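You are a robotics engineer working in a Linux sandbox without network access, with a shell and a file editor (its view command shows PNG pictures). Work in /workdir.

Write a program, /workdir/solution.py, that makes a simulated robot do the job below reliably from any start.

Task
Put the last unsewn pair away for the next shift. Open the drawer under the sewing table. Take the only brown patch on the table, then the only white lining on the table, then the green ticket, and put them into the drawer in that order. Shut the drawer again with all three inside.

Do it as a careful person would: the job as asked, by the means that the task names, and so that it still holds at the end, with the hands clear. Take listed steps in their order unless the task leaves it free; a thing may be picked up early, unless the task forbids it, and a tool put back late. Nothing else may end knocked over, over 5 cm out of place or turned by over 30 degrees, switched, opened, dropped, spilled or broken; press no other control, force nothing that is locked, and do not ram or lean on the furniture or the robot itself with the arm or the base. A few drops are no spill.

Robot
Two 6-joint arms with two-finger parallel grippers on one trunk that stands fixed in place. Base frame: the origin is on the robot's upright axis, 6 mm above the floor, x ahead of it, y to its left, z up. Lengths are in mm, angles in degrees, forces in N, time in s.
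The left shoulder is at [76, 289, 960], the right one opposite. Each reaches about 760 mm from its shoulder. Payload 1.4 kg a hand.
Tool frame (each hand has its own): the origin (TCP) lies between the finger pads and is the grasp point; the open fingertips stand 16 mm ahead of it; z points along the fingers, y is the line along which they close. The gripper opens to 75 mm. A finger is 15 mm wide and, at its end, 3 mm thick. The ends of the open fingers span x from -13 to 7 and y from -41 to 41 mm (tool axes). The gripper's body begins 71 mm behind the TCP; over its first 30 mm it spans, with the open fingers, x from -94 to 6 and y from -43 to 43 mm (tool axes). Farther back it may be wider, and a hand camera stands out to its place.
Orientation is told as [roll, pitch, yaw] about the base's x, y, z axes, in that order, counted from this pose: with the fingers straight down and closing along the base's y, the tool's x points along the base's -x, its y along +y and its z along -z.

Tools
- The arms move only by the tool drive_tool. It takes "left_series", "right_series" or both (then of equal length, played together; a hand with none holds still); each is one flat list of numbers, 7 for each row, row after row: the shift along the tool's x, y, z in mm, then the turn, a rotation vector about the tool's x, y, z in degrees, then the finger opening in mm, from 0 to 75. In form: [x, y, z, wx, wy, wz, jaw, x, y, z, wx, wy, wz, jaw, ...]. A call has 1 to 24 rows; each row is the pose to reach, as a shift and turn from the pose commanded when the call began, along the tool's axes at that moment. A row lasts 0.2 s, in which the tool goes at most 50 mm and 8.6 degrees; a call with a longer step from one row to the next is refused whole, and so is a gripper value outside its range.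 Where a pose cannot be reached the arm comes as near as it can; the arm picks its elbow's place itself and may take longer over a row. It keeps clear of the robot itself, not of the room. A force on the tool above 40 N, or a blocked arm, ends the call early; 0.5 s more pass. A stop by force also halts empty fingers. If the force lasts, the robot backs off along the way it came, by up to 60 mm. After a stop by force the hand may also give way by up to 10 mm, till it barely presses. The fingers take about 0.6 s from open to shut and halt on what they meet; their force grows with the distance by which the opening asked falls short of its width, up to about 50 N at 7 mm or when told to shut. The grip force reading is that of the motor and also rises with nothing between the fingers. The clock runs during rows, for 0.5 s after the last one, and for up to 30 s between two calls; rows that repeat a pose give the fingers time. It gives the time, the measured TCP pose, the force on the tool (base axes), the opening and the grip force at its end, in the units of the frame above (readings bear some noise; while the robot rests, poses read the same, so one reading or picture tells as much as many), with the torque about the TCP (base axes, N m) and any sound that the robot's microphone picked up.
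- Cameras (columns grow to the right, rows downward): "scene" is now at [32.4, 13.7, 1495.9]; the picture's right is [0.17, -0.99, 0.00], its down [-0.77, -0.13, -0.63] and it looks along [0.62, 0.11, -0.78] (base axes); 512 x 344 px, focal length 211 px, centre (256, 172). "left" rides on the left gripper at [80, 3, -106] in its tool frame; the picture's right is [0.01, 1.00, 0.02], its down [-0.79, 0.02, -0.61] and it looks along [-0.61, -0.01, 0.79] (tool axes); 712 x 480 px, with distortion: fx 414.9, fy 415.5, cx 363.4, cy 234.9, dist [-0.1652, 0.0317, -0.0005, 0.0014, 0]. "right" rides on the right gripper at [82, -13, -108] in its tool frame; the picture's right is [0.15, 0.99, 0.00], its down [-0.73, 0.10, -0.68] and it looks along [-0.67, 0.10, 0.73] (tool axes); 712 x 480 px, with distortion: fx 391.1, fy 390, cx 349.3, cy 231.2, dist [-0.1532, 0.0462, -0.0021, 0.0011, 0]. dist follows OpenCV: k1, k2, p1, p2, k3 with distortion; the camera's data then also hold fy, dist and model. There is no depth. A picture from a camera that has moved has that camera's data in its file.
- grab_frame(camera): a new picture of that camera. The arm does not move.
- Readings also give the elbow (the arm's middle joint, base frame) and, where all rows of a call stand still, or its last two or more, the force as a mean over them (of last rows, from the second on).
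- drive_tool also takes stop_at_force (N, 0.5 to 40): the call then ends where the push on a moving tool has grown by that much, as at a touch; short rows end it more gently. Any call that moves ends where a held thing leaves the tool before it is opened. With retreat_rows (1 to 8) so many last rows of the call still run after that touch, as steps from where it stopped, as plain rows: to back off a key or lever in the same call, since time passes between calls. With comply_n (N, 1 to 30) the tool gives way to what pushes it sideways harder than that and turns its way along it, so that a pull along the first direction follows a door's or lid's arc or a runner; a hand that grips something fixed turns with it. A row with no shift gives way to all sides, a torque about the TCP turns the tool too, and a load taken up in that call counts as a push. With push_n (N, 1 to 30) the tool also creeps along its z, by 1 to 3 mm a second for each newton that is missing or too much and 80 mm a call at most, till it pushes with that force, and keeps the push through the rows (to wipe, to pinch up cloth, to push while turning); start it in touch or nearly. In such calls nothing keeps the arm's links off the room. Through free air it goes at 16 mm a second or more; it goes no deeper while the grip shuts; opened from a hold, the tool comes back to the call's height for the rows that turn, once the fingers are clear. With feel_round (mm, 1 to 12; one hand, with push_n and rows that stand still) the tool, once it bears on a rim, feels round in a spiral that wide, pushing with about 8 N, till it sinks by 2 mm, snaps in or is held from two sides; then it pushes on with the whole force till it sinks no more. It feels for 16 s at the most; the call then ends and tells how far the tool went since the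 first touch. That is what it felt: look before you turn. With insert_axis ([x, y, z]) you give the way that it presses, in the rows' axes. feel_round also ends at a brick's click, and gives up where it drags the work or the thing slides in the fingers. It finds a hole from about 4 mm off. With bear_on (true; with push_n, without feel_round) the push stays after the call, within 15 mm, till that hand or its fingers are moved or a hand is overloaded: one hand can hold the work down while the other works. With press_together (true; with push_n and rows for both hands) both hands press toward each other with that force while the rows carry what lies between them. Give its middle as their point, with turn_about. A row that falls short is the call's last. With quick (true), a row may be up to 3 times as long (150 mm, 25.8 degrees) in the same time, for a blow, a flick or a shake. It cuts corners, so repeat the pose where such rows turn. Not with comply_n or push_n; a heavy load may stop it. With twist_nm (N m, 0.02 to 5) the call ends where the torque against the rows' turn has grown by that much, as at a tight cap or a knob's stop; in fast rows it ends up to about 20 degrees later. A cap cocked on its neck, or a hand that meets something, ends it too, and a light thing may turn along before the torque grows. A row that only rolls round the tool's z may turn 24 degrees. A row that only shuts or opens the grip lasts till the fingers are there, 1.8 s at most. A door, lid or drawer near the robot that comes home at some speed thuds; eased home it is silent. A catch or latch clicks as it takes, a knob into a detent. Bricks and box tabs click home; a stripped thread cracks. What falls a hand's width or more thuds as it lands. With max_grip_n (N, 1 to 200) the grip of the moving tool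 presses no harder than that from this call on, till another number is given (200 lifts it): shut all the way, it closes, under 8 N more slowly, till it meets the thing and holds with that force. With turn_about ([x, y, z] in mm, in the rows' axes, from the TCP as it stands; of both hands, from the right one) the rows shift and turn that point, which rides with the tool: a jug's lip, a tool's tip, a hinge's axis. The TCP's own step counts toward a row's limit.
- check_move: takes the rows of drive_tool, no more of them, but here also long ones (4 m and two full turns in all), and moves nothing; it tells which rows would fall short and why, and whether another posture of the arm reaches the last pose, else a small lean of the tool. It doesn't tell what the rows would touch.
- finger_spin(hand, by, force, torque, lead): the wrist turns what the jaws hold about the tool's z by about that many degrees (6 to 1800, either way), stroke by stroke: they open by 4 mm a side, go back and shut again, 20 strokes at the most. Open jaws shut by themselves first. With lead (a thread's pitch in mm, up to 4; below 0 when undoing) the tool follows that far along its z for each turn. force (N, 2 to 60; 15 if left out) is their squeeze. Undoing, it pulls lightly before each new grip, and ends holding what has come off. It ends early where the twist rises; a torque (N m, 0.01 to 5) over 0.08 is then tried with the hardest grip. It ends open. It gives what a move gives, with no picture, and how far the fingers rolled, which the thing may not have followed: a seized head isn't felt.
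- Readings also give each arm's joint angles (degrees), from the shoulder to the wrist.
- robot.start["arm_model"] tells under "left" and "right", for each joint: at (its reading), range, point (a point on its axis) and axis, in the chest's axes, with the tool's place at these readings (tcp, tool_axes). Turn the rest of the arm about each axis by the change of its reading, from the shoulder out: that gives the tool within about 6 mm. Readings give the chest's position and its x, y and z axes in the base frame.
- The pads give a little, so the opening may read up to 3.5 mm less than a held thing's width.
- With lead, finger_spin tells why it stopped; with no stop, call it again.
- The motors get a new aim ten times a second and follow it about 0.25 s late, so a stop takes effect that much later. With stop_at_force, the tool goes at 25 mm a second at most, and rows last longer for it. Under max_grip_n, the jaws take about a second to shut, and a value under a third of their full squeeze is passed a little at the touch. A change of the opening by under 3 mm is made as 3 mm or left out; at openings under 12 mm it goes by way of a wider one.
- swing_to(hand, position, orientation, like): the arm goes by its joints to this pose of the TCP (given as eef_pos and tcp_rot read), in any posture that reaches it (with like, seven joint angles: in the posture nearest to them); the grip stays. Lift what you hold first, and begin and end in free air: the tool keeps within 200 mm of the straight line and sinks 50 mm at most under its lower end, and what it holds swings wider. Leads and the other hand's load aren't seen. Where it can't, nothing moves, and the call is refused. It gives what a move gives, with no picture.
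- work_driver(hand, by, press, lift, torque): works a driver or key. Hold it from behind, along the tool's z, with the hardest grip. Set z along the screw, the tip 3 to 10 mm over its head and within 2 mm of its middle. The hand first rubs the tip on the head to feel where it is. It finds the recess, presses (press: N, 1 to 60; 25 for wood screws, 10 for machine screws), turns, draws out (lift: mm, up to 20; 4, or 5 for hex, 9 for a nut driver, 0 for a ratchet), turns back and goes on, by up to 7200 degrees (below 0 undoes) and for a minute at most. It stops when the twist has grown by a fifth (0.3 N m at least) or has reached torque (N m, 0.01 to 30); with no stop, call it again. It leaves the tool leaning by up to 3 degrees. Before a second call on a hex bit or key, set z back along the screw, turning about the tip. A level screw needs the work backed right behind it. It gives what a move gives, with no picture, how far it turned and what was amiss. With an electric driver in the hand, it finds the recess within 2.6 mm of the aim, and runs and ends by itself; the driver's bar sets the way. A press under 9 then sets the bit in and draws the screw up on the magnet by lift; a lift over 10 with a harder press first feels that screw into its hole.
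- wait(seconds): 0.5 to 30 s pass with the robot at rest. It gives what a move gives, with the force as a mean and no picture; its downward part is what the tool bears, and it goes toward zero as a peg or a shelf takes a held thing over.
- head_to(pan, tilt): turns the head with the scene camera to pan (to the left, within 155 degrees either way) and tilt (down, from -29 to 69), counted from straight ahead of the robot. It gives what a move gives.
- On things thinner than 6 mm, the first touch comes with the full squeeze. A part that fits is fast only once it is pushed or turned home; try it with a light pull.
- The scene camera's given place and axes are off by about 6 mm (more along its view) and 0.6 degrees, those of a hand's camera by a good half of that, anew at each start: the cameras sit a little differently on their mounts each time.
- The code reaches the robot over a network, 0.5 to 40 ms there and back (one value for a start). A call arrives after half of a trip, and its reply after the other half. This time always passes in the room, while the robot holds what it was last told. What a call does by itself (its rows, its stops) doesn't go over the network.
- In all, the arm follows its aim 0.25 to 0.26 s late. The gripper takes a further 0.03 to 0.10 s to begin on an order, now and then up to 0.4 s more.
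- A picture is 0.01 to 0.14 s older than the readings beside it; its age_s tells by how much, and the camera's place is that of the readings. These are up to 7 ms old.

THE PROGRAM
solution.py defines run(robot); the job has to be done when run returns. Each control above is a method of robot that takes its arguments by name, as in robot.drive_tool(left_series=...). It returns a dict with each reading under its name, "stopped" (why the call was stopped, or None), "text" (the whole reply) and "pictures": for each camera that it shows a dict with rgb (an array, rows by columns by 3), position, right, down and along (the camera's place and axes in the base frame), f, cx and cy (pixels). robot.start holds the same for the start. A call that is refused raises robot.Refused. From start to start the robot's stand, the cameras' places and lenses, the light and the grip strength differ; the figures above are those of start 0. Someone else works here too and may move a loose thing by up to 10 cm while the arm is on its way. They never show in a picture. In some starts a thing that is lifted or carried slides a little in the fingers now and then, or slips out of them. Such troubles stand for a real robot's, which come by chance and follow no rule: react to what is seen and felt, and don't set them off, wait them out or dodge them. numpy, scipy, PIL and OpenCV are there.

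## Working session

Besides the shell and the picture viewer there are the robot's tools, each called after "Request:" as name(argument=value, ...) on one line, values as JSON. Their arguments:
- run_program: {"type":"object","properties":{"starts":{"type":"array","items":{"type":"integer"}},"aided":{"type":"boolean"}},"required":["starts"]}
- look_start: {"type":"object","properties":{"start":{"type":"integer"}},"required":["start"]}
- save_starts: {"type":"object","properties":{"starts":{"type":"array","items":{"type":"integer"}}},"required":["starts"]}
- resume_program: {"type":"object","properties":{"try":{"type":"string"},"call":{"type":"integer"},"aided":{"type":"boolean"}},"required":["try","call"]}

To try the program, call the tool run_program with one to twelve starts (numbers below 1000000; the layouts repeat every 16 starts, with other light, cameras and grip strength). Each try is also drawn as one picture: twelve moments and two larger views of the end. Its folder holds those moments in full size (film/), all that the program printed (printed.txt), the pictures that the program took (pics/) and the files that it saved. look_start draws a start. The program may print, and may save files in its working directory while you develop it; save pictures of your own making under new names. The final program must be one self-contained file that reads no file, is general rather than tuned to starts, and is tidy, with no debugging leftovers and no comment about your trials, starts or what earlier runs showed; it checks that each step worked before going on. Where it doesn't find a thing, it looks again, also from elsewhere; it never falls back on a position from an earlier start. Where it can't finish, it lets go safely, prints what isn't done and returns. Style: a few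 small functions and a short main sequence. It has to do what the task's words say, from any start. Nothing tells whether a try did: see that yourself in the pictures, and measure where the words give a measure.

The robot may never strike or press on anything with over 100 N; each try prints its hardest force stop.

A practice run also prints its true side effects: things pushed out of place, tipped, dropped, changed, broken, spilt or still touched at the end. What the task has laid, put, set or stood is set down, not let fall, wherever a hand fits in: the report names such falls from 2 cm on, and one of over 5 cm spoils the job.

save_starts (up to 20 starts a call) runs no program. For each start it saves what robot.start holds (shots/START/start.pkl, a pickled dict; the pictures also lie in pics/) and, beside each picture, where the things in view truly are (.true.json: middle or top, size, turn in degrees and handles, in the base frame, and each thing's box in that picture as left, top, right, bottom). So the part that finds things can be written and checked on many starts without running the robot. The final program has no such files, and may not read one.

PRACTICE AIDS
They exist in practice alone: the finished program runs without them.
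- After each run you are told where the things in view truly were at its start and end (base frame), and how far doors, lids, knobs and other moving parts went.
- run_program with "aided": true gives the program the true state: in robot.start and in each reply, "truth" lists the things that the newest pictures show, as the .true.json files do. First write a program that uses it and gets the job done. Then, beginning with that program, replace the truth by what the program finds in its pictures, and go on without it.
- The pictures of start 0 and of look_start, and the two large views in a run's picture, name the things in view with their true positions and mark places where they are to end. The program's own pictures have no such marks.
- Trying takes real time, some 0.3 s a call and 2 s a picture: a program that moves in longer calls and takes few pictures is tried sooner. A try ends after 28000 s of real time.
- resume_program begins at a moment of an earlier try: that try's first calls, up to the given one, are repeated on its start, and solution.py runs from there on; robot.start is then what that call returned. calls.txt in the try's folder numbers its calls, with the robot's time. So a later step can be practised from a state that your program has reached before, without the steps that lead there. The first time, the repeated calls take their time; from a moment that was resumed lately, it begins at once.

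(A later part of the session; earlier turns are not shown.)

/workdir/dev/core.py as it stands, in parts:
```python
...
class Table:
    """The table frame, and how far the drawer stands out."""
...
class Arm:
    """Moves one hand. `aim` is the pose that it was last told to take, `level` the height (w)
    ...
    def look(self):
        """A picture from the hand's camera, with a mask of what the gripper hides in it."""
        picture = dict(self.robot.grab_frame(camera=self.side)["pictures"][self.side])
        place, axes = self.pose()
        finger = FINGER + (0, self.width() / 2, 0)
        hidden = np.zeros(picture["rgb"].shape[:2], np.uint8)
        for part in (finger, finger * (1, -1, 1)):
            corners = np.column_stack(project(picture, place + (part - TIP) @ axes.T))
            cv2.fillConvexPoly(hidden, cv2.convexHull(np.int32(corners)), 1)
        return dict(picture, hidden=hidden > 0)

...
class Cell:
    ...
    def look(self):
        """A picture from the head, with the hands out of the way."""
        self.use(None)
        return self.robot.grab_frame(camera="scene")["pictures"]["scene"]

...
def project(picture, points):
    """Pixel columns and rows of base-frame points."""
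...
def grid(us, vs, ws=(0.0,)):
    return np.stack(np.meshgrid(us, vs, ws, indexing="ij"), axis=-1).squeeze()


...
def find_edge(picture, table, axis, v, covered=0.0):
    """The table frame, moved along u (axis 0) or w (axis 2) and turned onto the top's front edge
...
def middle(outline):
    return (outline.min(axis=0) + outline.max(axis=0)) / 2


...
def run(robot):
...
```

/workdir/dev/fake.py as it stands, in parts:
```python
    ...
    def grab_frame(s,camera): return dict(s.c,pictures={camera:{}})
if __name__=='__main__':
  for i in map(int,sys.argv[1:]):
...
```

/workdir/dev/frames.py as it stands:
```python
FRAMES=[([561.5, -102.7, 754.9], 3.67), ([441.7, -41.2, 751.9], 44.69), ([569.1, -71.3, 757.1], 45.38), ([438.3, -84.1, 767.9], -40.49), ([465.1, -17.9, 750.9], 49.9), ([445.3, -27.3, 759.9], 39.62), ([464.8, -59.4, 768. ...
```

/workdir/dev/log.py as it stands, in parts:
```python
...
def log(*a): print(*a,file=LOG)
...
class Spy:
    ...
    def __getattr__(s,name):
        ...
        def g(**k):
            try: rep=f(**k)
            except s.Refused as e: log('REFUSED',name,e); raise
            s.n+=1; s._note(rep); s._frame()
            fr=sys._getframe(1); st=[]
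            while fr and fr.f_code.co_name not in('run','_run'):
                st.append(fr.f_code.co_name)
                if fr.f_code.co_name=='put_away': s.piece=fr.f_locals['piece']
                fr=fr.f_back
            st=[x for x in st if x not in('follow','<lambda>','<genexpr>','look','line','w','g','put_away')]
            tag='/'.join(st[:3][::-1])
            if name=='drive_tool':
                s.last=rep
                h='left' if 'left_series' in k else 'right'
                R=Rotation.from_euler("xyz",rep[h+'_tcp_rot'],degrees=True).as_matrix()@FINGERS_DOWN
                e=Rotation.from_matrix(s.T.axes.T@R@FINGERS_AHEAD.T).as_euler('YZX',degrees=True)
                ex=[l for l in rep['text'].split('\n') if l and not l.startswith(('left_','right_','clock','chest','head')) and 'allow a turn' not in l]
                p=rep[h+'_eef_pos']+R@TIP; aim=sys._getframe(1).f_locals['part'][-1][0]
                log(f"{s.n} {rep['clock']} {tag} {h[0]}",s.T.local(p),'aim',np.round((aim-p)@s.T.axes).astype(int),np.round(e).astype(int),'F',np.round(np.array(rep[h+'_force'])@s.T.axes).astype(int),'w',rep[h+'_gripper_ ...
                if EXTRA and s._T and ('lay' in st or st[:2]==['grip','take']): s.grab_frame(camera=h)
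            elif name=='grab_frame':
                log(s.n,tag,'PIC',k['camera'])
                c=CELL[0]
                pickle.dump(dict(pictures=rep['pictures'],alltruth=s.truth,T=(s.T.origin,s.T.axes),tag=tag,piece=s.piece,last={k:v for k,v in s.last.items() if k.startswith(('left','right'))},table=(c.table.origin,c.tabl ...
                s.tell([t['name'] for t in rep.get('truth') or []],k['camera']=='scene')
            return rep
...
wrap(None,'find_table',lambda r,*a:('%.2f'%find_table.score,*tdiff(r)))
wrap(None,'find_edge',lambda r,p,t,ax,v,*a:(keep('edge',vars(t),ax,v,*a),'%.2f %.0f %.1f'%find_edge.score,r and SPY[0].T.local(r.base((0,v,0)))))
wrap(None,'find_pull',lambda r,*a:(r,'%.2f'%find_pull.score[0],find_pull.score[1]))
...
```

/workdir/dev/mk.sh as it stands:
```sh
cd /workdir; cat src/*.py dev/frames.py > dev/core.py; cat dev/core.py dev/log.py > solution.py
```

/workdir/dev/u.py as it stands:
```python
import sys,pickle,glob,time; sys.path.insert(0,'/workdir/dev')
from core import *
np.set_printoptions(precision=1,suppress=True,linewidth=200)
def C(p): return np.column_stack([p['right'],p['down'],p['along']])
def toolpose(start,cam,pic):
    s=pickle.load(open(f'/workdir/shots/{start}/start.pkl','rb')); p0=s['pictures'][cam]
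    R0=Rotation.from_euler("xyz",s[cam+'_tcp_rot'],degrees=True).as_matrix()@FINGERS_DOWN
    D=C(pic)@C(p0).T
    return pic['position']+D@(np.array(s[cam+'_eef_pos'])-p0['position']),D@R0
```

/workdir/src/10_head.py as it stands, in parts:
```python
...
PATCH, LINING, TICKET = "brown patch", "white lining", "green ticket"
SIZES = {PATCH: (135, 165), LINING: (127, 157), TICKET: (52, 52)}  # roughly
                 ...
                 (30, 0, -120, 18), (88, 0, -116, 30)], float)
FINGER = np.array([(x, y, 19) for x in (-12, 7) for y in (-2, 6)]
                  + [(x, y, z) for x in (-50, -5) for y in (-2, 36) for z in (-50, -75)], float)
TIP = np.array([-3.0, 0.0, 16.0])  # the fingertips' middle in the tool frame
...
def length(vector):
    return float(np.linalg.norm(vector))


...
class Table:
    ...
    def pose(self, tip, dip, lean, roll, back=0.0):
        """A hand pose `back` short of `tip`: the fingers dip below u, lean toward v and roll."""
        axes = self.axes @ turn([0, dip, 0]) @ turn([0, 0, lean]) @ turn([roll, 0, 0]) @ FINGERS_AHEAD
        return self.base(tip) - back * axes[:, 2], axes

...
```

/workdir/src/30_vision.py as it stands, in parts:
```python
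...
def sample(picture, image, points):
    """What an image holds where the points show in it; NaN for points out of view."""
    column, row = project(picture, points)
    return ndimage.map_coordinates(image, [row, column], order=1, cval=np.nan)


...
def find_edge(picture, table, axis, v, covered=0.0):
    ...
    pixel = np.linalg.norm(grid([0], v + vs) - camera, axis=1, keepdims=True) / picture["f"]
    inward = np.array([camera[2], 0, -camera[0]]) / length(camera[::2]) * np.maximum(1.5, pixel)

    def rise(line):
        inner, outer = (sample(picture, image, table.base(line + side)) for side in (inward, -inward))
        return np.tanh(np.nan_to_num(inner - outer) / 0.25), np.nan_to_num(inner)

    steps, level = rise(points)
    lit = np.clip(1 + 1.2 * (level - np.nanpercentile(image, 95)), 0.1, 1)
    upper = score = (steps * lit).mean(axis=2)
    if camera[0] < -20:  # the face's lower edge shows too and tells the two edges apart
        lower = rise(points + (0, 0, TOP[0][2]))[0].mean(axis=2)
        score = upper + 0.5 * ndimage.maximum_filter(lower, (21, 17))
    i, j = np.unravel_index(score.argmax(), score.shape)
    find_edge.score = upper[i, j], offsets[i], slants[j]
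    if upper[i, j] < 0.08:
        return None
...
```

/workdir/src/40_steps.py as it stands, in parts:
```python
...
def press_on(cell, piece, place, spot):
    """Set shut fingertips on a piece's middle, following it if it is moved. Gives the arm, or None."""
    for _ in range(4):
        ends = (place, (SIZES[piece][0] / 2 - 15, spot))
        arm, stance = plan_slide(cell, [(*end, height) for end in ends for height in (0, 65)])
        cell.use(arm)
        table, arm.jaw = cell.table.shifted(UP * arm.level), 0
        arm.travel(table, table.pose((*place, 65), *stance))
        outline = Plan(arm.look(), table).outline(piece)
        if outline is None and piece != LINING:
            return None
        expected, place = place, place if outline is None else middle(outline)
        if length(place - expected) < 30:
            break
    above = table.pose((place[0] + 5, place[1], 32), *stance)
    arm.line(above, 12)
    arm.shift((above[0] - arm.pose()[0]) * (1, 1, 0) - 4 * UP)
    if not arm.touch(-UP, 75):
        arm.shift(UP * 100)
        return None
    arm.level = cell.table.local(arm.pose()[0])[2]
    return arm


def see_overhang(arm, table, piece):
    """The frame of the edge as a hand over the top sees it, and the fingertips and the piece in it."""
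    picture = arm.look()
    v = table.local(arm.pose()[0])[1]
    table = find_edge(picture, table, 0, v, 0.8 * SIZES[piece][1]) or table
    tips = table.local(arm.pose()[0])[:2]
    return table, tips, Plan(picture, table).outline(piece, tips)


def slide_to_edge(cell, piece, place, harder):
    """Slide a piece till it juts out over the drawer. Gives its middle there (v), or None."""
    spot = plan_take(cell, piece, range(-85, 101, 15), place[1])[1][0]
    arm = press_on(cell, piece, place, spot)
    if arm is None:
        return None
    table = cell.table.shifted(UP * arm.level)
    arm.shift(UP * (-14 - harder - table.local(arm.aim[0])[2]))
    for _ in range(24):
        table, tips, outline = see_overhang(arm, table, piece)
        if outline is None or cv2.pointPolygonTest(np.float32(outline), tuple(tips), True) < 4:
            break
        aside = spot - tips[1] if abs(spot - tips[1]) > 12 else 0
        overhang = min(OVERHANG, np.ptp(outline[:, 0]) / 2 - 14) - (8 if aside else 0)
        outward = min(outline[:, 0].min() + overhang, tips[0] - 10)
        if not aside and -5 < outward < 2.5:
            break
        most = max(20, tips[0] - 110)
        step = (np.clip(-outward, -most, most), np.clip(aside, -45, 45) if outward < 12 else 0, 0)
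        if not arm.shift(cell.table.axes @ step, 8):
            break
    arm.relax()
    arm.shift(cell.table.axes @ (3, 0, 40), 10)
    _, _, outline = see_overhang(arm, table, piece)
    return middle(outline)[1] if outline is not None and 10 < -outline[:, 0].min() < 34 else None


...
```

Request:
run_program(starts=[7], aided=true)

```text
start 7: the program ran to its end; ended at 384 s after 315 calls; force stops 0; side effects: none; picture: runs/008_start7/film.png
truly, at the start (base frame, mm): table drawer middle [708.0, -6.0, 673.0], slid to 0.0 (shut 0.0, open 230.0); brown patch middle [728.0, -158.0, 770.0], its own corners [[643.0, -134.0, 770.0], [720.0, -245.0, 770.0], [812.0, -181.0, 770.0], [735.0, -70.0, 770.0]], 100% lying open; white lining middle [524.0, 49.0, 769.0], its own corners [[440.0, 60.0, 769.0], [529.0, -37.0, 769.0], [608.0, 46.0, 769.0], [519.0, 134.0, 769.0]], 100% lying open; green bundle ticket middle [660.0, -10.0, 769.0], its own corners [[632.0, 12.0, 769.0], [637.0, -39.0, 769.0], [688.0, -32.0, 769.0], [683.0, 20.0, 769.0]], 100% lying open; grey tie strip middle [732.0, 2.0, 771.0], its own corners [[687.0, -36.0, 770.0], [699.0, 117.0, 770.0], [713.0, 118.0, 770.0], [692.0, -23.0, 770.0]], 100% lying open
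truly, at the end (base frame, mm): table drawer middle [562.0, -155.0, 673.0], slid to 208.5 (shut 0.0, open 230.0); brown patch middle [562.0, -195.0, 667.0], its own corners [[475.0, -187.0, 674.0], [571.0, -282.0, 668.0], [650.0, -202.0, 662.0], [553.0, -107.0, 662.0]], 100% lying open; drawer under the table top [537.0, -181.0, 661.0], turned -44.0 degrees; white lining middle [568.0, -184.0, 668.0], its own corners [[484.0, -177.0, 675.0], [576.0, -268.0, 669.0], [652.0, -184.0, 663.0], [559.0, -100.0, 662.0]], 100% lying open; green bundle ticket middle [702.0, -6.0, 769.0], its own corners [[671.0, 13.0, 769.0], [683.0, -38.0, 769.0], [732.0, -24.0, 769.0], [721.0, 27.0, 769.0]], 100% lying open
truly, parts that move: table drawer slides from 0 (shut) to 230 (open) mm: 0 at the start, 0 to 208.5 on the way, 208.5 at the end; bobbin slide plate slides from 0 (shut) to 50 (open) mm: 0 at the start, 0 to 0 on the way, 0 at the end; presser foot slides from 0 (shut) to 12 (open) mm: 12 at the start, 12 to 12 on the way, 12 at the end; needle bar slides from -1 (shut) to 32 (open) mm: 0 at the start, 0 to 0 on the way, 0 at the end; main tension knob turns from -180 (shut) to 180 (open) degrees: 0 at the start, 0 to 0 on the way, 0 at the end; foot lifter lever turns from 0 (shut) to 80 (open) degrees: 80 at the start, 80 to 80 on the way, 80 at the end; foot pressure knob turns from -180 (shut) to 180 (open) degrees: 0 at the start, 0 to 0 on the way, 0 at the end; thread take-up lever turns from -2 (shut) to 58 (open) degrees: 0 at the start, 0 to 0 on the way, 0 at the end
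Stopped: the green ticket could not be brought into the drawer. Not done: put the green ticket in, shut the drawer.
```

```bash
cd /workdir; cut -c1-190 runs/008_start7/log.txt | head -150
```

```text
2 survey PIC scene
    TRUE drawer 0.0
      > find_edge  0.76 3 1.0 [ 0.4 12.4 -9.1]
      > find_edge  0.76 0 0.0 [ 0.4 12.4 -9.1]
      > find_table 0.64 [ 0.4 14.4 -9.1] [ 0.   0.  -0.6]
3 6.4 survey/park/travel l [208.3 732.5 346.4] aim [ 1 -1  6] [ 59   6 -10] F [-2 -1 -5] w 75.0 0
4 9.8 survey/park/travel r [-643.8   10.5  348.5] aim [-1  2  3] [108 -27 125] F [-2 -2  0] w 75.0 0
6 survey PIC scene
    TRUE drawer 0.0
      > find_edge  0.86 3 0.8 [ 0.5 -7.6 -9.1]
      > find_edge  0.86 0 0.0 [ 0.5 -7.6 -9.1]
      > find_table 0.94 [ 0.6  1.4 -9.1] [ 0.   0.  -0.3]
      > find_pull 2.0 0.57 [-16.5   2.  -82. ]
      > choose the drawer's handle right [215  42  50   0  90] room 30
7 16.8 move_drawer/grip_handle/travel r [-142.7 -124.2   31.6] aim [-1  4 -7] [ 48 -15  90] F [ 0 -3  2] w 33.5 0
8 18.1 move_drawer/grip_handle/travel r [-61.7  -3.5 -44.1] aim [-3  5 -4] [42 -1 90] F [-1  0  4] w 33.5 0
9 open_drawer/move_drawer/grip_handle PIC right
      > find_handle  0.55 [ 0.3 -0.4 10.9 -1.1 -3.4  0.9]
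10 19.6 move_drawer/grip_handle/reach r [-34.8  -0.8 -56.2] aim [-2  2 -5] [41  0 90] F [-3  4  3] w 33.5 0
11 20.3 grip_handle/reach/shift r [-35.9   0.6 -62. ] aim [-2  3 -5] [42  0 90] F [-1  0  3] w 33.5 0
12 open_drawer/move_drawer/grip_handle PIC right
      > find_handle  0.53 [ 4.1  1.4 -1.7 -5.1 -2.4 -4.1]
13 22.0 move_drawer/grip_handle/reach r [ -0.3   2.1 -84.8] aim [-1  0 -7] [41  0 90] F [-4  2  3] w 33.5 0
14 22.7 grip_handle/reach/shift r [ -2.6   4.1 -93.7] aim [ 1 -1 -4] [42  0 90] F [-3  2  3] w 33.5 0
15 23.9 move_drawer/grip_handle/grip r [  0.1   2.9 -91.4] aim [-2  0 -6] [41  0 89] F [-3  1  4] w 9.8 60
16 28.0 open_drawer/move_drawer r [-199.7   -2.1  -94.2] aim [-16   6   2] [48 -2 88] F [10 -1 -3] w 9.7 60
17 28.9 open_drawer/move_drawer/shift r [-216.1   -1.7  -94.4] aim [-15   5   2] [48 -2 88] F [10 -2 -3] w 9.7 60
18 29.8 open_drawer/move_drawer/relax r [-215.    -1.3  -94.7] aim [-1  0  0] [48 -2 88] F [0 0 0] w 9.7 60
19 31.0 open_drawer/move_drawer/grip r [-215.    -1.6  -94.7] aim [-1  0  0] [48 -2 88] F [ 0  0 -1] w 29.7 0
20 32.3 open_drawer/move_drawer/shift r [-248.8   -0.8  -61.2] aim [-1  1  4] [48 -2 88] F [ 1 -2 -4] w 29.7 0
21 36.3 use/park/travel r [-648.6   14.   349.5] aim [-1  2  2] [108 -27 126] F [ 1  0 -3] w 29.7 0
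22 open_drawer/watch_drawer PIC scene
    TRUE drawer 208.5
      > find_pull 210.0 0.91 [-224.5   -2.   -82. ]
23 watch_drawer PIC scene
    TRUE drawer 208.5
    TRUE brown patch [  70.4 -120.6    0.9] top 1 1.0 [ 28 -43   1] [   3 -176    1] [ 113 -197    1] [138 -64   1]
    TRUE white lining [ 75.5 170.   -0.1] top 1 1.0 [ 25 238   0] [ 18 106   0] [132 108   0] [133 233   0]
    TRUE green bundle ticket [128.5  31.6  -0.1] top -0 1.0 [125  67   0] [92 28  0] [132  -4   0] [166  36   0]
      > find_pull 210.0 0.91 [-224.5   -2.   -82. ]
      > in_drawer brown patch False
      > outline brown patch [  -6. -202.] [142. -36.] mid [  68. -119.]
      > choose the table's edge right [ -70   18    0   90 -100   70] room 30
      > choose the piece right [ 45 -15 -50] room 30
24 41.7 slide_to_edge/press_on/travel r [-261.7 -270.3  201.7] aim [ 2 -2 -2] [ 64 -33   9] F [-5  9 -4] w 0.0 46
25 44.2 slide_to_edge/press_on/travel r [  65.8 -121.4   61.7] aim [ 2  3 -6] [ 45 -16 -49] F [-10   7   1] w 0.0 47
26 slide_to_edge/press_on PIC right
    TRUE brown patch [  70.4 -120.6    0.9] top 1 1.0 [ 28 -43   1] [   3 -176    1] [ 113 -197    1] [138 -64   1]
      > outline brown patch [   4. -214.] [172. -18.] mid [  88. -116.]
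27 45.6 slide_to_edge/press_on r [  94.8 -118.1   29.8] aim [-2  3 -7] [ 44 -15 -50] F [-13   8   2] w 0.0 46
28 46.4 slide_to_edge/press_on/shift r [  90.6 -113.6   16.9] aim [0 1 2] [ 45 -15 -50] F [10 -7 -2] w 0.0 46
29 47.1 press_on/touch/shift r [  89.9 -113.2   13. ] aim [1 1 0] [ 45 -15 -50] F [-3  0  0] w 0.0 46
30 47.8 press_on/touch/shift r [  91.7 -114.    12.9] aim [-1  2 -6] [ 45 -15 -50] F [ 3 -3  1] w 0.0 46
31 48.6 press_on/touch/shift r [  92.7 -114.4   12.9] aim [ -2   2 -12] [ 44 -15 -50] F [-3  0  2] w 0.0 46
32 49.3 slide_to_edge/shift r [  93.1 -114.8   10.1] aim [ -2   3 -11] [ 44 -15 -50] F [-3  2  2] w 0.0 46
33 slide_to_edge/see_overhang PIC right
    TRUE brown patch [  70.4 -120.6    0.9] top 1 1.0 [ 28 -43   1] [   3 -176    1] [ 113 -197    1] [138 -64   1]
      > find_edge  0.02 29 0.2 None
      > outline brown patch [  -6. -202.] [132. -40.] mid [  63. -121.]
34 51.3 slide_to_edge/shift r [ 91.7 -75.3  10.5] aim [ -6   8 -12] [ 43 -16 -51] F [ 7 -4  0] w 0.0 46
35 slide_to_edge/see_overhang PIC right
    TRUE brown patch [ 68.7 -84.5   0.9] top 1 1.0 [ 12 -17   1] [  13 -152    1] [ 125 -152    1] [125 -16   1]
      > find_edge  0.02 12 1.0 None
      > outline brown patch [  -4. -160.] [132.  -6.] mid [ 64. -83.]
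36 52.5 slide_to_edge/shift r [ 78.7 -72.1  10.1] aim [ -9   5 -11] [ 43 -16 -51] F [ 7 -4  0] w 0.0 46
37 slide_to_edge/see_overhang PIC right
    TRUE brown patch [ 57.4 -78.7   0.9] top 1 1.0 [ -2 -14   1] [   4 -149    1] [ 118 -143    1] [110  -8   1]
      > find_edge  0.06 -9 0.0 None
      > outline brown patch [ -20. -156.] [118.  -4.] mid [ 49. -80.]
38 53.7 slide_to_edge/relax r [ 79.1 -71.9  10.6] aim [0 0 0] [ 43 -17 -51] F [ 1 -2  0] w 0.0 46
39 55.2 slide_to_edge/shift r [ 79.4 -70.2  36.2] aim [ 2 -2 14] [ 44 -16 -51] F [ 0  0 -3] w 0.0 46
40 slide_to_edge/see_overhang PIC right
    TRUE brown patch [ 56.  -77.3   0.9] top 1 1.0 [ -4 -13   1] [   4 -148    1] [ 115 -142    1] [108  -6   1]
      > find_edge  0.17 -4 -0.8 [ -3.8 -69.8  12.9]
      > outline brown patch [ -14. -156.] [126.   2.] mid [ 56. -77.]
      > choose the table's edge right [ -77.   12.  -15.   90. -115.   70.] room 26
41 59.8 take/travel r [ -3.7 -84.5  74.8] aim [ 0 -1  9] [ 21 -16  54] F [ 3 -3 -4] w 55.7 0
42 61.9 take/travel r [-53.9 -74.3  42.4] aim [-1 -1  0] [ 13 -16  90] F [-2  3  4] w 55.7 0
43 take PIC right
    TRUE brown patch [ 56.  -77.3   0.9] top 1 1.0 [ -4 -13   1] [   4 -148    1] [ 115 -142    1] [108  -6   1]
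      > find_edge  0.33 14 -0.8 [  0.1 -75.6  26.9]
      > crossing -46.0
44 63.2 take/reach r [-52.5 -47.6  30.6] aim [-2  3 -4] [ 12 -15  90] F [ 1 -1  2] w 55.7 0
45 63.9 take/reach/shift r [-55.2 -43.7  26.2] aim [-2  3 -4] [ 12 -15  90] F [-2  0  5] w 55.7 0
46 65.0 take/reach r [-21.7 -46.4  34.6] aim [ 0  2 -8] [ 11 -15  89] F [-3  2  2] w 55.7 0
47 65.7 take/reach/shift r [-22.9 -43.3  20.5] aim [ 1  1 -2] [ 12 -15  90] F [-3  2  3] w 55.7 0
48 66.5 take/touch/shift r [-15.9 -43.8  23.3] aim [ 0  1 -5] [ 12 -15  89] F [-3  2  3] w 55.7 0
49 67.2 take/touch/shift r [-10.3 -43.6  23.1] aim [ 1  1 -5] [ 11 -15  89] F [-3  1  2] w 55.7 0
50 67.9 take/touch/shift r [ -4.5 -43.8  24.3] aim [ 1  1 -6] [ 11 -15  89] F [-3  2  3] w 55.7 0
51 68.6 take/touch/shift r [  1.5 -43.4  24.6] aim [ 1  1 -6] [ 11 -15  89] F [-3  2  3] w 55.7 0
52 69.4 take/touch/shift r [  6.3 -43.6  24.8] aim [ 2  1 -7] [ 11 -15  89] F [-7  5  6] w 55.6 0
53 70.1 take/touch/shift r [  6.7 -43.8  24.7] aim [ 8  1 -6] [ 11 -15  90] F [-12   5   7] w 55.4 0
54 70.8 take/touch/shift r [  7.8 -44.1  24.2] aim [13  1 -6] [ 12 -14  90] F [-18   7  10] w 55.4 0
55 72.1 take r [ -1.7 -41.5  23.7] aim [ 1 -3  7] [ 13 -15  91] F [ 4 -3 -7] w 55.7 0
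56 73.5 take/grip r [ -1.6 -41.6  23.6] aim [ 1 -3  8] [ 13 -15  91] F [ 1 -2  0] w 1.3 60
57 take/grip PIC right
    TRUE brown patch [ 56.7 -78.    3.9] top 23 1.0 [  0 -14  21] [   4 -148    4] [ 116 -142    1] [109  -7   1]
58 74.6 lay r [-23.1 -43.1  27.9] aim [ 0 -1  8] [ 13 -15  91] F [ 3 -3 -5] w 1.3 60
59 lay PIC right
    TRUE brown patch [ 34.8 -78.5   5.9] top 27 1.0 [-21 -16  25] [ -18 -149    6] [  94 -143    1] [87 -8  1]
60 76.6 lay r [-53.1  12.3  26. ] aim [0 0 2] [ 22 -15  90] F [ 1 -1 -3] w 1.3 60
61 lay PIC right
    TRUE brown patch [  2.1 -26.5   4.9] top 27 1.0 [-52  38  24] [-54 -95   5] [ 59 -93   1] [57 42  1]
62 79.3 lay r [-109.7   11.2  -56. ] aim [-3  2 -4] [ 69 -15  90] F [-4  3  3] w 1.3 60
63 lay PIC right
    TRUE brown patch [-69.4 -27.9 -93.1] top -49 0.91 [-110   37  -58] [-120  -96  -72] [ -16  -95 -107] [ -18   40 -107]
64 80.1 lay/reach r [-109.5   11.3  -55.9] aim [-3  2 -4] [ 69 -15  90] F [-3  1  2] w 1.3 60
65 lay/reach PIC right
    TRUE brown patch [-69.4 -27.9 -92.1] top -50 0.91 [-110   38  -58] [-120  -96  -72] [ -17  -94 -107] [ -18   40 -107]
66 80.9 lay/reach/shift r [-110.4   11.5  -57.6] aim [-5  3 -6] [ 69 -15  90] F [ 1 -1  2] w 1.3 60
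67 lay/reach/shift PIC right
    TRUE brown patch [-69.4 -27.9 -93.1] top -51 0.92 [-110   38  -60] [-121  -95  -72] [ -16  -95 -107] [ -18   40 -107]
68 82.0 lay/grip r [-113.7   13.3  -60.2] aim [-2  1 -4] [ 70 -15  91] F [ 0 -2  1] w 36.3 0
69 lay/grip PIC right
    TRUE brown patch [ -72.2  -27.9 -102.1] top -95 1.0 [-127   40  -95] [-128  -95 -101] [ -16  -96 -107] [ -16   40 -107]
70 83.4 lay r [-140.4   15.8  -58.7] aim [ 3 -3  4] [ 80 -14  91] F [-2  1 -2] w 36.3 0
71 lay PIC right
    TRUE brown patch [ -72.2  -27.9 -102.1] top -95 1.0 [-127   40  -95] [-128  -95 -101] [ -16  -96 -107] [ -16   40 -107]
72 85.4 lay r [-101.4   14.6   25.5] aim [ 4 -2 11] [ 81 -14  91] F [-1 -1 -4] w 36.3 0
73 lay PIC right
    TRUE brown patch [ -72.2  -27.9 -102.1] top -95 1.0 [-127   40  -95] [-128  -95 -101] [ -16  -96 -107] [ -16   40 -107]
74 89.8 use/park/travel r [-620.   -35.6  325.9] aim [0 3 4] [104 -27 122] F [-1 -3  3] w 36.3 0
75 90.7 use/park/travel r [-651.4   13.6  347.9] aim [1 2 4] [108 -26 127] F [ 2  0 -4] w 36.3 0
76 watch_drawer PIC scene
    TRUE drawer 208.5
    TRUE brown patch [ -72.2  -27.9 -102.1] top -95 1.0 [-127   40  -95] [-128  -95 -101] [ -16  -96 -107] [ -16   40 -107]
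    TRUE white lining [ 75.5 170.   -0.1] top 1 1.0 [ 25 238   0] [ 18 106   0] [132 108   0] [133 233   0]
    TRUE green bundle ticket [128.5  31.6  -0.1] top -0 1.0 [125  67   0] [92 28  0] [132  -4   0] [166  36   0]
      > find_pull 210.0 0.91 [-224.5   -2.   -82. ]
      > in_drawer brown patch True
77 watch_drawer PIC scene
    TRUE drawer 208.5
    TRUE brown patch [ -72.2  -27.9 -102.1] top -95 1.0 [-127   40  -95] [-128  -95 -101] [ -16  -96 -107] [ -16   40 -107]
    TRUE white lining [ 75.5 170.   -0.1] top 1 1.0 [ 25 238   0] [ 18 106   0] [132 108   0] [133 233   0]
    TRUE green bundle ticket [128.5  31.6  -0.1] top -0 1.0 [125  67   0] [92 28  0] [132  -4   0] [166  36   0]
      > find_pull 210.0 0.91 [-224.5   -2.   -82. ]
      > in_drawer white lining False
      > outline white lining [10.3 89. ] [141.7 247. ] mid [ 76. 168.] 2.18 [130 157  -2]
      > choose the table's edge right [  95   18    0   90 -100   70] room 30
      > choose the piece right [ 65   0 -35] room 30
78 96.9 slide_to_edge/press_on/travel r [-214.  -142.2  232.5] aim [ 2 -1 -2] [ 71 -21  25] F [-5  7 -5] w 0.0 43
79 100.0 slide_to_edge/press_on/travel r [ 78.4 166.9  81.9] aim [-1  2 -4] [ 65   0 -35] F [9 0 2] w 0.0 43
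80 slide_to_edge/press_on PIC right
    TRUE white lining [ 75.5 170.   -0.1] top 1 1.0 [ 25 238   0] [ 18 106   0] [132 108   0] [133 233   0]
      > outline white lining [11. 95.] [141. 249.] mid [ 76. 172.] 1.59 [130 154   0]
81 102.3 slide_to_edge/press_on r [ 83.8 169.6  54. ] aim [-1  3 -9] [ 64   0 -35] F [-3  0  2] w 0.0 43
82 103.1 slide_to_edge/press_on/shift r [ 83.4 173.1  48.3] aim [-2  3 -7] [ 64   0 -35] F [ 4 -1  2] w 0.0 43
83 103.8 press_on/touch/shift r [ 83.3 174.   42.6] aim [-2  2 -8] [ 64   0 -35] F [ 6 -1  1] w 0.0 44
84 104.5 press_on/touch/shift r [ 82.9 174.6  37.1] aim [-2  2 -8] [ 64   0 -35] F [1 0 2] w 0.0 43
85 105.2 press_on/touch/shift r [ 82.5 175.2  31.1] aim [-1  1 -8] [ 64   0 -35] F [ 1 -1  1] w 0.0 43
```

```bash
cd /workdir && cut -c1-170 runs/008_start7/log.txt | sed -n '151,400p' | grep -v -e 'touch/shift' -e ' PIC ' | head -130
```

```text
92 110.5 slide_to_edge/shift r [ 90.6 173.8  10.1] aim [ -9   2 -15] [ 62   0 -35] F [2 0 1] w 0.0 43
    TRUE white lining [ 83.9 168.5  -0.1] top 1 1.0 [ 32 236   0] [ 27 104   0] [141 106   0] [140 233   0]
      > find_edge  0.08 -2 0.5 None
      > outline white lining [19.4 91. ] [156.6 257. ] mid [ 88. 174.] 1.56 [135.9 165.    2. ]
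94 113.1 slide_to_edge/shift r [ 79.2 174.7  10.2] aim [-18   2 -15] [ 61  -1 -35] F [ 7 -1  2] w 0.0 43
    TRUE white lining [ 72.6 170.   -0.1] top 1 1.0 [ 21 238   0] [ 15 106   0] [129 107   0] [129 232   0]
      > find_edge  0.07 -5 2.2 None
      > outline white lining [ 7.4 91. ] [144.6 257. ] mid [ 76. 174.] 1.58 [135.9 165.   -2. ]
96 115.3 slide_to_edge/shift r [ 60.5 175.2   9.6] aim [-19   1 -15] [ 61  -1 -35] F [11 -1  1] w 0.0 43
    TRUE white lining [ 53.6 172.4  -0.1] top 1 1.0 [  3 241   0] [ -5 109   0] [109 108   0] [112 234   0]
      > find_edge  0.04 -13 8.0 None
      > outline white lining [-12.6  91. ] [124.6 257. ] mid [ 56. 174.] 1.62 [135.9 165.   -2. ]
98 118.4 slide_to_edge/shift r [ 51.  131.7   8.3] aim [ -9   0 -13] [ 63  -1 -35] F [-6  2  2] w 0.0 43
    TRUE white lining [ 44.7 130.   -0.1] top 1 1.0 [ -7 197   0] [-13  66   0] [101  68   0] [100 193   0]
      > find_edge  0.14 -7 2.0 [ -5.7 132.    9. ]
      > outline white lining [-15.9  52.5] [119.9 211.5] mid [ 52. 132.] 1.60 [135.9 159.    0. ]
100 121.0 slide_to_edge/shift r [54.  93.9  8. ] aim [ -8   0 -13] [ 63  -1 -35] F [-7  3  2] w 0.0 43
    TRUE white lining [47.8 92.5 -0.1] top 1 1.0 [ -8 157   0] [-6 26  0] [108  34   1] [100 159   0]
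      > find_edge  0.22 6 -2.5 [-1.1 96.1  9. ]
      > outline white lining [-17.2  11.5] [117.2 172.5] mid [50. 92.] 1.17 [133 160   2]
102 122.7 slide_to_edge/shift r [54.3 93.6  8.3] aim [-11   0 -13] [ 63  -1 -35] F [2 0 2] w 0.0 44
    TRUE white lining [47.8 92.5 -0.1] top 1 1.0 [ -8 157   0] [-5 25  0] [108  34   1] [100 159   0]
      > find_edge  0.22 -2 1.0 [-3.1 93.4  9. ]
      > outline white lining [-16.  12.] [120. 172.] mid [52. 92.] 1.11 [136 160   0]
104 124.6 slide_to_edge/shift r [54.  93.2  8.6] aim [-15   1 -14] [ 62  -1 -35] F [ 8 -2  2] w 0.0 44
    TRUE white lining [47.1 91.8 -0.1] top 1 1.0 [ -8 157   0] [-6 24  0] [108  34   1] [100 159   0]
      > find_edge  0.22 2 -1.0 [-1.1 94.   9. ]
      > outline white lining [-17.2  11.5] [117.2 172.5] mid [50. 92.] 1.16 [133 160   2]
106 126.4 slide_to_edge/shift r [53.  93.1  8.4] aim [-17   1 -13] [ 62  -1 -36] F [ 6 -1  3] w 0.0 43
    TRUE white lining [47.1 91.8 -0.1] top 1 1.0 [ -9 156   0] [-6 24  0] [107  33   0] [ 99 158   0]
      > find_edge  0.22 -2 0.8 [-3.1 93.   9. ]
      > outline white lining [-19.1  12.3] [123.1 171.7] mid [52. 92.] 1.10 [139 157  -4]
108 128.4 slide_to_edge/relax r [53.7 92.4  8.9] aim [-1  1  0] [ 62  -1 -36] F [-3  1  0] w 0.0 44
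109 130.0 slide_to_edge/shift r [51.2 94.5 36.5] aim [ 5 -1 12] [ 63  -1 -36] F [-1  0 -3] w 0.0 44
    TRUE white lining [45.  91.1 -0.1] top 1 1.0 [-10 156   0] [-9 24  0] [105  33   0] [ 97 158   0]
      > find_edge  0.19 0 1.0 [-3.1 95.   9. ]
      > outline white lining [-16.5  10.4] [120.5 177.6] mid [52. 94.] 1.13 [130 163   7]
      > choose the table's edge right [  94.   18.    0.   90. -100.   70.] room 30
111 135.6 take/travel r [-5.6 83.6 74.2] aim [ 0 -2  8] [27  0 67] F [ 3 -3 -2] w 56.4 0
112 137.3 take/travel r [-55.9  97.9  39.1] aim [ 2 -2  0] [18 -1 90] F [-2  3  5] w 56.4 0
    TRUE white lining [45.  91.1 -0.1] top 1 1.0 [-10 156   0] [-9 24  0] [105  33   0] [ 97 158   0]
      > find_edge  0.35 -7 -0.5 [ 1.1 95.4  2. ]
114 138.5 take/reach r [-54.3  96.8   2.5] aim [ 0 -1 -1] [18 -1 90] F [-2  1  4] w 56.4 0
115 139.7 take/reach r [-21.2  95.8   6.8] aim [ 0  0 -5] [17  0 89] F [-2  2  3] w 56.4 0
116 140.4 take/reach/shift r [-21.8  95.9   0.4] aim [ 1 -1 -3] [18  0 90] F [-2  0  4] w 56.4 0
124 146.6 take r [-0.7 99.  -3.9] aim [ 2 -4 10] [19  0 91] F [ 2 -2 -3] w 56.4 0
125 147.9 take/grip r [ 1.  98.   4.9] aim [ 0 -3  1] [18  0 90] F [ 0  0 -2] w 1.7 60
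    TRUE white lining [44.3 91.8  1.9] top 9 1.0 [-11 154   6] [-9 27  8] [104  33   0] [ 97 158   0]
127 149.1 lay r [-21.1  97.6   3.8] aim [ 0 -2  7] [19  0 91] F [ 2 -1 -3] w 1.7 60
    TRUE white lining [22.4 91.3  1.9] top 8 1.0 [-31 155   6] [-33  28   6] [80 31  0] [ 76 157   0]
129 152.1 lay r [-52.7 -15.7  -1.8] aim [ 1 -3  5] [28 -1 90] F [ 2 -1 -4] w 1.5 60
    TRUE white lining [ -9.2 -20.8  -0.1] top 7 1.0 [-62  43   2] [-64 -84   3] [ 50 -81   0] [45 44  0]
131 154.6 lay r [-94.8 -18.9 -80.1] aim [-2  1 -5] [69  0 90] F [-6  5  3] w 1.5 60
    TRUE white lining [-56.6 -25.2 -95.1] top -61 0.92 [-103   37  -71] [-105  -89  -71] [  -1  -85 -106] [  -6   41 -107]
133 155.4 lay/reach r [-94.8 -19.  -79.9] aim [-2  1 -5] [69  0 90] F [-4  4  2] w 1.5 60
    TRUE white lining [-56.6 -25.2 -95.1] top -61 0.92 [-103   37  -71] [-105  -89  -71] [  -1  -85 -106] [  -6   41 -107]
135 156.2 lay/reach/shift r [-96.1 -17.9 -85.1] aim [-2  1 -5] [69  0 91] F [-6  5  3] w 1.5 60
    TRUE white lining [-57.3 -24.5 -96.1] top -66 0.94 [-104   39  -75] [-107  -88  -77] [  -1  -84 -106] [  -6   41 -107]
137 157.8 lay/grip r [-96.3 -18.3 -84.6] aim [-2  1 -6] [69  0 91] F [0 0 0] w 35.6 0
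    TRUE white lining [-58.7 -24.5 -98.1] top -78 1.0 [-111   40  -85] [-112  -89  -85] [  -1  -84 -106] [  -6   41 -107]
139 159.3 lay r [-121.   -18.2  -77.2] aim [ 0  0 -3] [80  0 90] F [-3  4  2] w 35.6 0
    TRUE white lining [ -60.1  -24.5 -101.1] top -94 1.0 [-114   40  -94] [-115  -89 -100] [  -1  -84 -106] [  -6   41 -107]
141 161.3 lay r [-84.3 -16.3   3.8] aim [ 3 -2  7] [80  1 90] F [-3  2 -2] w 35.6 0
    TRUE white lining [ -60.1  -24.5 -101.1] top -94 1.0 [-114   40  -94] [-115  -89 -100] [  -1  -84 -106] [  -6   41 -107]
143 165.6 use/park/travel r [-590.9  -75.5  312.6] aim [2 2 2] [ 97 -27 118] F [-1 -5  4] w 35.6 0
144 166.9 use/park/travel r [-649.8   11.8  350.9] aim [0 4 1] [108 -27 126] F [-2 -3  6] w 35.6 0
    TRUE drawer 208.5
    TRUE brown patch [ -72.2  -27.9 -102.1] top -95 1.0 [-127   40  -95] [-128  -95 -101] [ -16  -96 -107] [ -16   40 -107]
    TRUE white lining [ -60.1  -24.5 -101.1] top -94 1.0 [-114   40  -94] [-115  -89 -100] [  -1  -84 -106] [  -6   41 -107]
    TRUE green bundle ticket [133.4  25.2  -0.1] top -0 1.0 [122  59   0] [98 14  0] [145  -8   0] [169  38   0]
      > find_pull 210.0 0.92 [-224.5   -2.   -82. ]
      > in_drawer white lining True
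    TRUE drawer 208.5
    TRUE brown patch [ -72.2  -27.9 -102.1] top -95 1.0 [-127   40  -95] [-128  -95 -101] [ -16  -96 -107] [ -16   40 -107]
    TRUE white lining [ -60.1  -24.5 -101.1] top -94 1.0 [-114   40  -94] [-115  -89 -100] [  -1  -84 -106] [  -6   41 -107]
    TRUE green bundle ticket [133.4  25.2  -0.1] top -0 1.0 [122  59   0] [98 14  0] [145  -8   0] [169  38   0]
      > find_pull 210.0 0.92 [-224.5   -2.   -82. ]
      > in_drawer green ticket False
      > outline green ticket [104.  -4.] [162.  54.] mid [133.  25.]
      > choose the table's edge right [ 20  12   0  90 -70  50] room 30
      > choose the piece left [ 55 -30 -35] room 30
147 171.9 slide_to_edge/press_on/travel l [331.2 237.5 185.9] aim [ 3 -2 -3] [ 53 -17 -26] F [-8 10 -4] w 0.0 42
148 174.0 slide_to_edge/press_on/travel l [133.7  28.2  62.5] aim [ 0 -3 -7] [ 55 -30 -34] F [0 2 0] w 0.0 41
    TRUE green bundle ticket [133.4  25.2  -0.1] top -0 1.0 [122  59   0] [98 14  0] [145  -8   0] [169  38   0]
      > outline green ticket [110.  -8.] [182.  58.] mid [146.  25.]
150 175.4 slide_to_edge/press_on l [148.9  26.9  26.9] aim [ 3 -1 -4] [ 55 -30 -35] F [-5 15  3] w 0.0 42
151 176.2 slide_to_edge/press_on/shift l [152.4  26.   22.6] aim [ 2 -2 -4] [ 55 -30 -35] F [-3 10  2] w 0.0 42
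158 181.4 slide_to_edge/shift l [156.5  17.4   1.4] aim [ -2   7 -14] [ 53 -31 -36] F [-2  5  3] w 0.0 42
    TRUE green bundle ticket [135.5  18.8  -0.1] top -0 1.0 [125  54   0] [100   8   0] [146 -15   0] [171  31   0]
      > find_edge  0.00 38 3.8 None
      > outline green ticket [100. -10.] [148.  48.] mid [124.  19.]
160 182.7 slide_to_edge/relax l [156.8  16.4   2.9] aim [ 0  1 -1] [ 53 -32 -36] F [ 1 -3 -1] w 0.0 42
161 184.2 slide_to_edge/shift l [158.2  19.9  29.1] aim [ 1 -3 12] [ 54 -31 -36] F [  3 -12  -3] w 0.0 42
    TRUE green bundle ticket [134.8  20.9  -0.1] top -0 1.0 [124  55   0] [99 10  0] [146 -12   0] [170  33   0]
      > find_edge  0.00 -40 -10.0 None
      > outline green ticket [104. -10.] [168.  50.] mid [136.  20.]
163 188.8 use/park/travel l [364.3 562.1 301.6] aim [-3  1  1] [ 54  -2 -16] F [ 4 -3  3] w 0.0 42
164 191.0 use/park/travel l [212.5 731.2 352.9] aim [-3  0 -1] [58  6 -9] F [2 0 3] w 0.0 42
    TRUE drawer 208.5
    TRUE brown patch [ -72.2  -27.9 -102.1] top -95 1.0 [-127   40  -95] [-128  -95 -101] [ -16  -96 -107] [ -16   40 -107]
    TRUE white lining [ -60.1  -24.5 -101.1] top -94 1.0 [-114   40  -94] [-115  -89 -100] [  -1  -84 -106] [  -6   41 -107]
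    TRUE green bundle ticket [134.8  20.9  -0.1] top -0 1.0 [124  55   0] [99 10  0] [146 -12   0] [170  33   0]
      > find_pull 210.0 0.92 [-224.5   -2.   -82. ]
      > in_drawer green ticket False
      > outline green ticket [106.  -6.] [164.  50.] mid [135.  22.]
      > choose the table's edge right [ 20  12   0  90 -70  50] room 30
      > choose the piece right [ 45 -15 -50] room 30
166 195.8 slide_to_edge/press_on/travel r [-254.5 -236.2  232.4] aim [ 0 -3  0] [ 69 -36  19] F [-4  7 -4] w 0.0 46
167 198.9 slide_to_edge/press_on/travel r [133.1  23.   77. ] aim [ 3  0 -3] [ 45 -15 -49] F [-13   4   0] w 0.0 46
    TRUE green bundle ticket [134.8  20.9  -0.1] top -0 1.0 [124  55   0] [99 10  0] [146 -12   0] [170  33   0]
      > outline green ticket [100.  -8.] [170.  54.] mid [135.  23.]
169 200.2 slide_to_edge/press_on r [140.2  23.1  47.7] aim [ 0  0 -7] [ 45 -15 -50] F [3 0 0] w 0.0 46
170 200.9 slide_to_edge/press_on/shift r [141.4  24.4  43.9] aim [ 0  0 -7] [ 45 -15 -50] F [-13   3   2] w 0.0 47
179 207.4 slide_to_edge/shift r [148.6  22.3  11.3] aim [ -7   2 -18] [ 43 -16 -50] F [-3  1  1] w 0.0 46
    TRUE green bundle ticket [140.4  19.4  -0.1] top -0 1.0 [130  53   0] [105   7   0] [151 -15   0] [177  31   0]
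      > find_edge  0.00 37 5.2 None
      > outline green ticket [104.  -4.] [158.  42.] mid [131.  19.]
181 208.7 slide_to_edge/relax r [149.6  21.2  11.9] aim [-1  1 -1] [ 42 -16 -50] F [ 6 -1  0] w 0.0 46
182 210.2 slide_to_edge/shift r [146.7  22.8  35.6] aim [ 5  0 16] [ 43 -16 -50] F [ 8 -3 -4] w 0.0 46
    TRUE green bundle ticket [138.3  20.2  -0.1] top -0 1.0 [129  54   0] [103   9   0] [149 -15   0] [174  30   0]
      > find_edge  0.00 36 9.5 None
      > outline green ticket [104.  -4.] [168.  58.] mid [136.  27.]
184 214.8 use/park/travel r [-393.3 -243.4  266.3] aim [-2  2  3] [ 81 -39  46] F [ 3 -6  2] w 0.0 46
185 218.1 use/park/travel r [-651.7   14.2  351.3] aim [2 2 1] [109 -27 126] F [ 0 -4  6] w 0.0 46
    TRUE drawer 208.5
    TRUE brown patch [ -72.2  -27.9 -102.1] top -95 1.0 [-127   40  -95] [-128  -95 -101] [ -16  -96 -107] [ -16   40 -107]
    TRUE white lining [ -60.1  -24.5 -101.1] top -94 1.0 [-114   40  -94] [-115  -89 -100] [  -1  -84 -106] [  -6   41 -107]
    TRUE green bundle ticket [138.3  20.2  -0.1] top -0 1.0 [129  54   0] [103   9   0] [149 -15   0] [174  30   0]
      > find_pull 210.0 0.91 [-224.5   -2.   -82. ]
      > in_drawer green ticket False
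```

```bash
cd /workdir && cat > dev/ve.py <<'E'
# view edge detections: ve.py out-cols run[:n,n..] ...
from u import *
import core
def load(f):
    r=pickle.load(open(f,'rb')); cam=f.split('_')[-1][:-4]
    if cam=='scene': return r,r['pictures'][cam],None
    a=Arm.__new__(Arm); a.side=cam; a.reading=r['last']
    class R:
        def grab_frame(s,camera): return r
    a.robot=R(); return r,a.look(),a
def dots(im,pic,P,col,rad=1):
    for c,w in zip(*project(pic,P)): cv2.circle(im,(int(c),int(w)),rad,col,-1)
def base(pic):
    im=np.ascontiguousarray(pic['rgb'][:,:,::-1]).copy()
    if 'hidden' in pic: cv2.drawContours(im,cv2.findContours(pic['hidden'].astype(np.uint8),0,1)[0],-1,(255,0,255),1)
    return im
def sheet(ims,cols,w=480):
    ims=[cv2.resize(i,(w,w*480//712),interpolation=cv2.INTER_AREA) for i in ims]
    while len(ims)%cols: ims.append(ims[0]*0)
    cv2.imwrite('/workdir/dev/o.png',np.vstack([np.hstack(ims[i:i+cols]) for i in range(0,len(ims),cols)]))
def picks(args,kind):
    for a in args:
        d,_,ns=a.partition(':'); d=glob.glob('/workdir/runs/*'+d)[-1]
        for f in sorted(glob.glob(d+f'/a*_{kind}.pkl')):
            n=int(f.split('/')[-1][1:4]); g=glob.glob(d+f'/f{n:03d}_*')[0]
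            if 'scene' not in g and(not ns or str(n) in ns.split(',')): yield d.split('/')[-1],n,load(g),pickle.load(open(f,'rb'))
if __name__=='__main__':
    ims=[]
    for d,n,(r,pic,arm),(t,ax,v,*rest) in picks(sys.argv[2:],'edge'):
        t=Table(**t); e=find_edge(pic,t,ax,v,*rest); im=base(pic); vs=np.arange(v-270,v+271,6)
        dots(im,pic,t.base(grid([0],vs)),(255,0,0))
        if e: dots(im,pic,e.base(grid([0],vs)),(0,0,255),2); dots(im,pic,e.base(grid([0],vs,[-40])),(0,200,255))
        cv2.putText(im,f'{d[4:]} {n} '+'%.2f %.0f %.1f'%find_edge.score,(4,24),0,.8,(0,160,0),2); ims.append(im)
    sheet(ims,int(sys.argv[1]))
E
ls runs/008_start7/a*edge* | wc -l; python dev/ve.py 4 008_start7; ls runs/008_start7/a*edge* | cut -d/ -f3 | cut -c2-4 | xargs
```

```text
33
002 006 033 035 037 040 043 093 095 097 099 101 103 105 107 110 113 159 162 180 183 201 204 222 225 243 246 264 267 285 288 307 310
```

```bash
cd /workdir && python dev/ve.py 3 008_start7:33,37,40,43,93,97,101,113,159
```

```text
(no output)
```

View /workdir/dev/o.png

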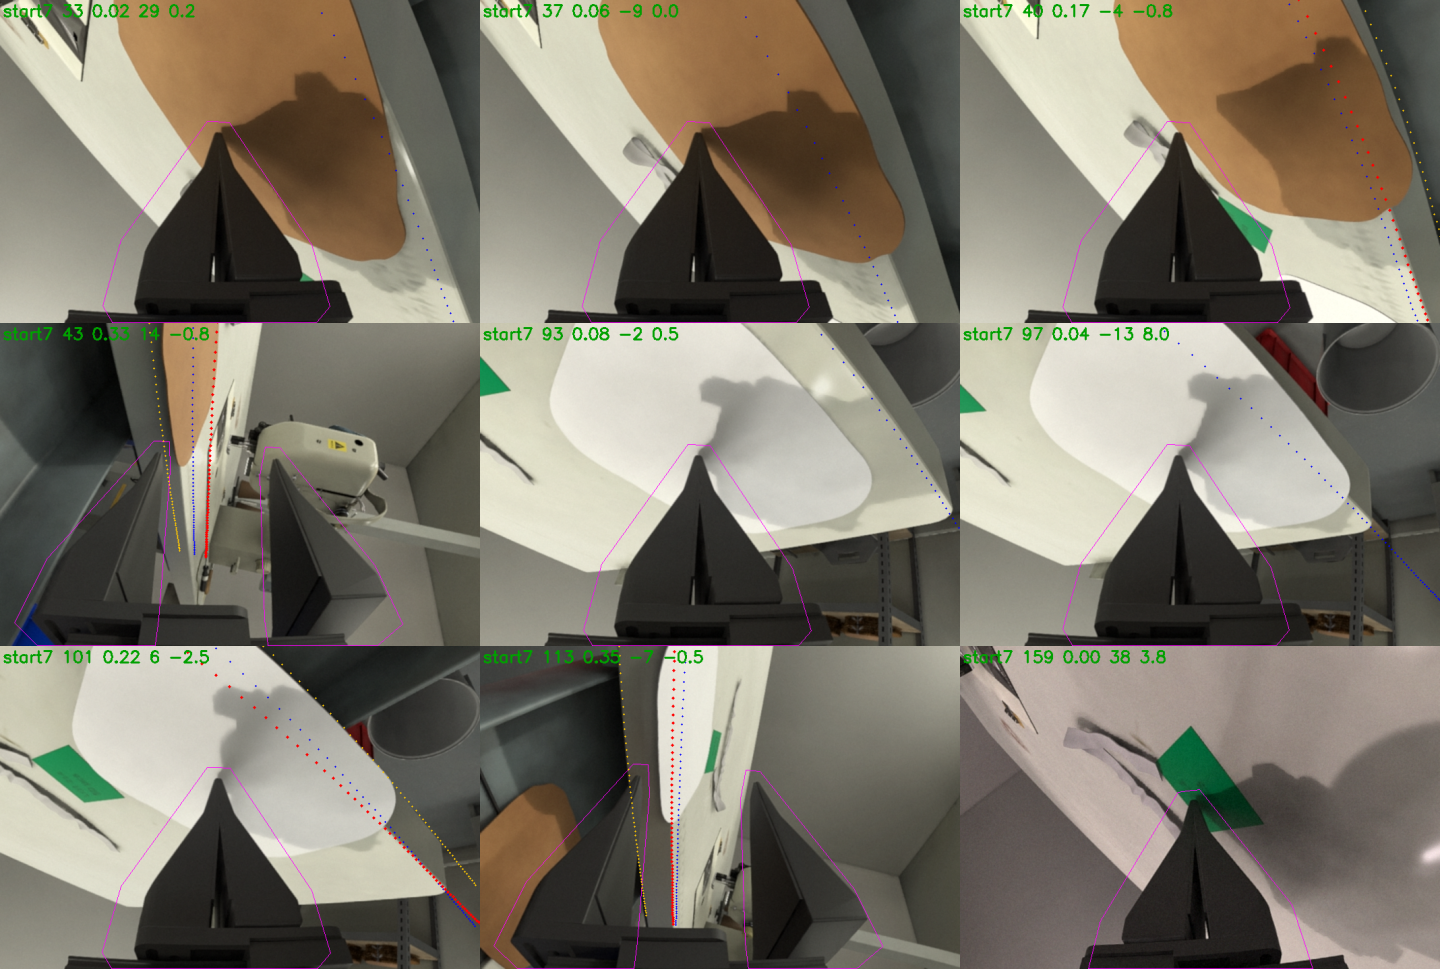

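```bash
cd /workdir && python - <<'E'
s=open('src/30_vision.py').read()
s=s.replace('''        inner, outer = (sample(picture, image, table.base(line + side)) for side in (inward, -inward))
        return np.tanh(np.nan_to_num(inner - outer) / 0.25), np.nan_to_num(inner)
''','''        inner, outer, beyond = (sample(picture, image, table.base(line + k * inward)) for k in (1, -1, -3))
        return np.tanh(np.nan_to_num(inner - np.fmax(outer, beyond)) / 0.18), np.nan_to_num(inner)
''')
s=s.replace("np.clip(1 + 1.2 * (level - np.nanpercentile(image, 95)), 0.1, 1)","np.clip(1 + 0.8 * (level - np.nanpercentile(image, 95)), 0.15, 1)")
open('src/30_vision.py','w').write(s)
s=open('src/10_head.py').read()
s=s.replace('''[(x, y, 19) for x in (-12, 7) for y in (-2, 6)]
                  + [(x, y, z) for x in (-50, -5) for y in (-2, 36) for z in (-50, -75)]''','''[(x, y, 17) for x in (-12, 6) for y in (-2, 4)]
                  + [(x, y, z) for x in (-50, -8) for y in (-2, 36) for z in (-58, -75)]''')
open('src/10_head.py','w').write(s)
s=open('src/40_steps.py').read()
s=s.replace('''        expected, place = place, place if outline is None else middle(outline)
        if length(place - expected) < 30:
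            break
    above = table.pose((place[0] + 5, place[1], 32), *stance)
''','''        seen = place if outline is None else middle(outline)
        if length(seen - place) < 30:
            break
        place = seen
    above = table.pose((*(place + seen) / 2, 32), *stance)
''')
s=s.replace("tuple(tips), True) < 4:","tuple(tips), True) < -15:")
s=s.replace("-5 < outward < 2.5","-6 < outward < 3.5")
s=s.replace("0.8 * SIZES[piece][1])","125 if piece == LINING else 0)")
open('src/40_steps.py','w').write(s)
s=open('dev/log.py').read()
s=s.replace("""('lay' in st or st[:2]==['grip','take'])""","""(st[:2] in(['grip','take'],['grip','lay']) or st[0]=='lay' and s.piece==TICKET and rep[h+'_gripper_width']>9)""")
open('dev/log.py','w').write(s)
E
sh dev/mk.sh; python dev/ve.py 3 008_start7:33,37,40,43,93,97,101,113,159
```

```text
(no output)
```

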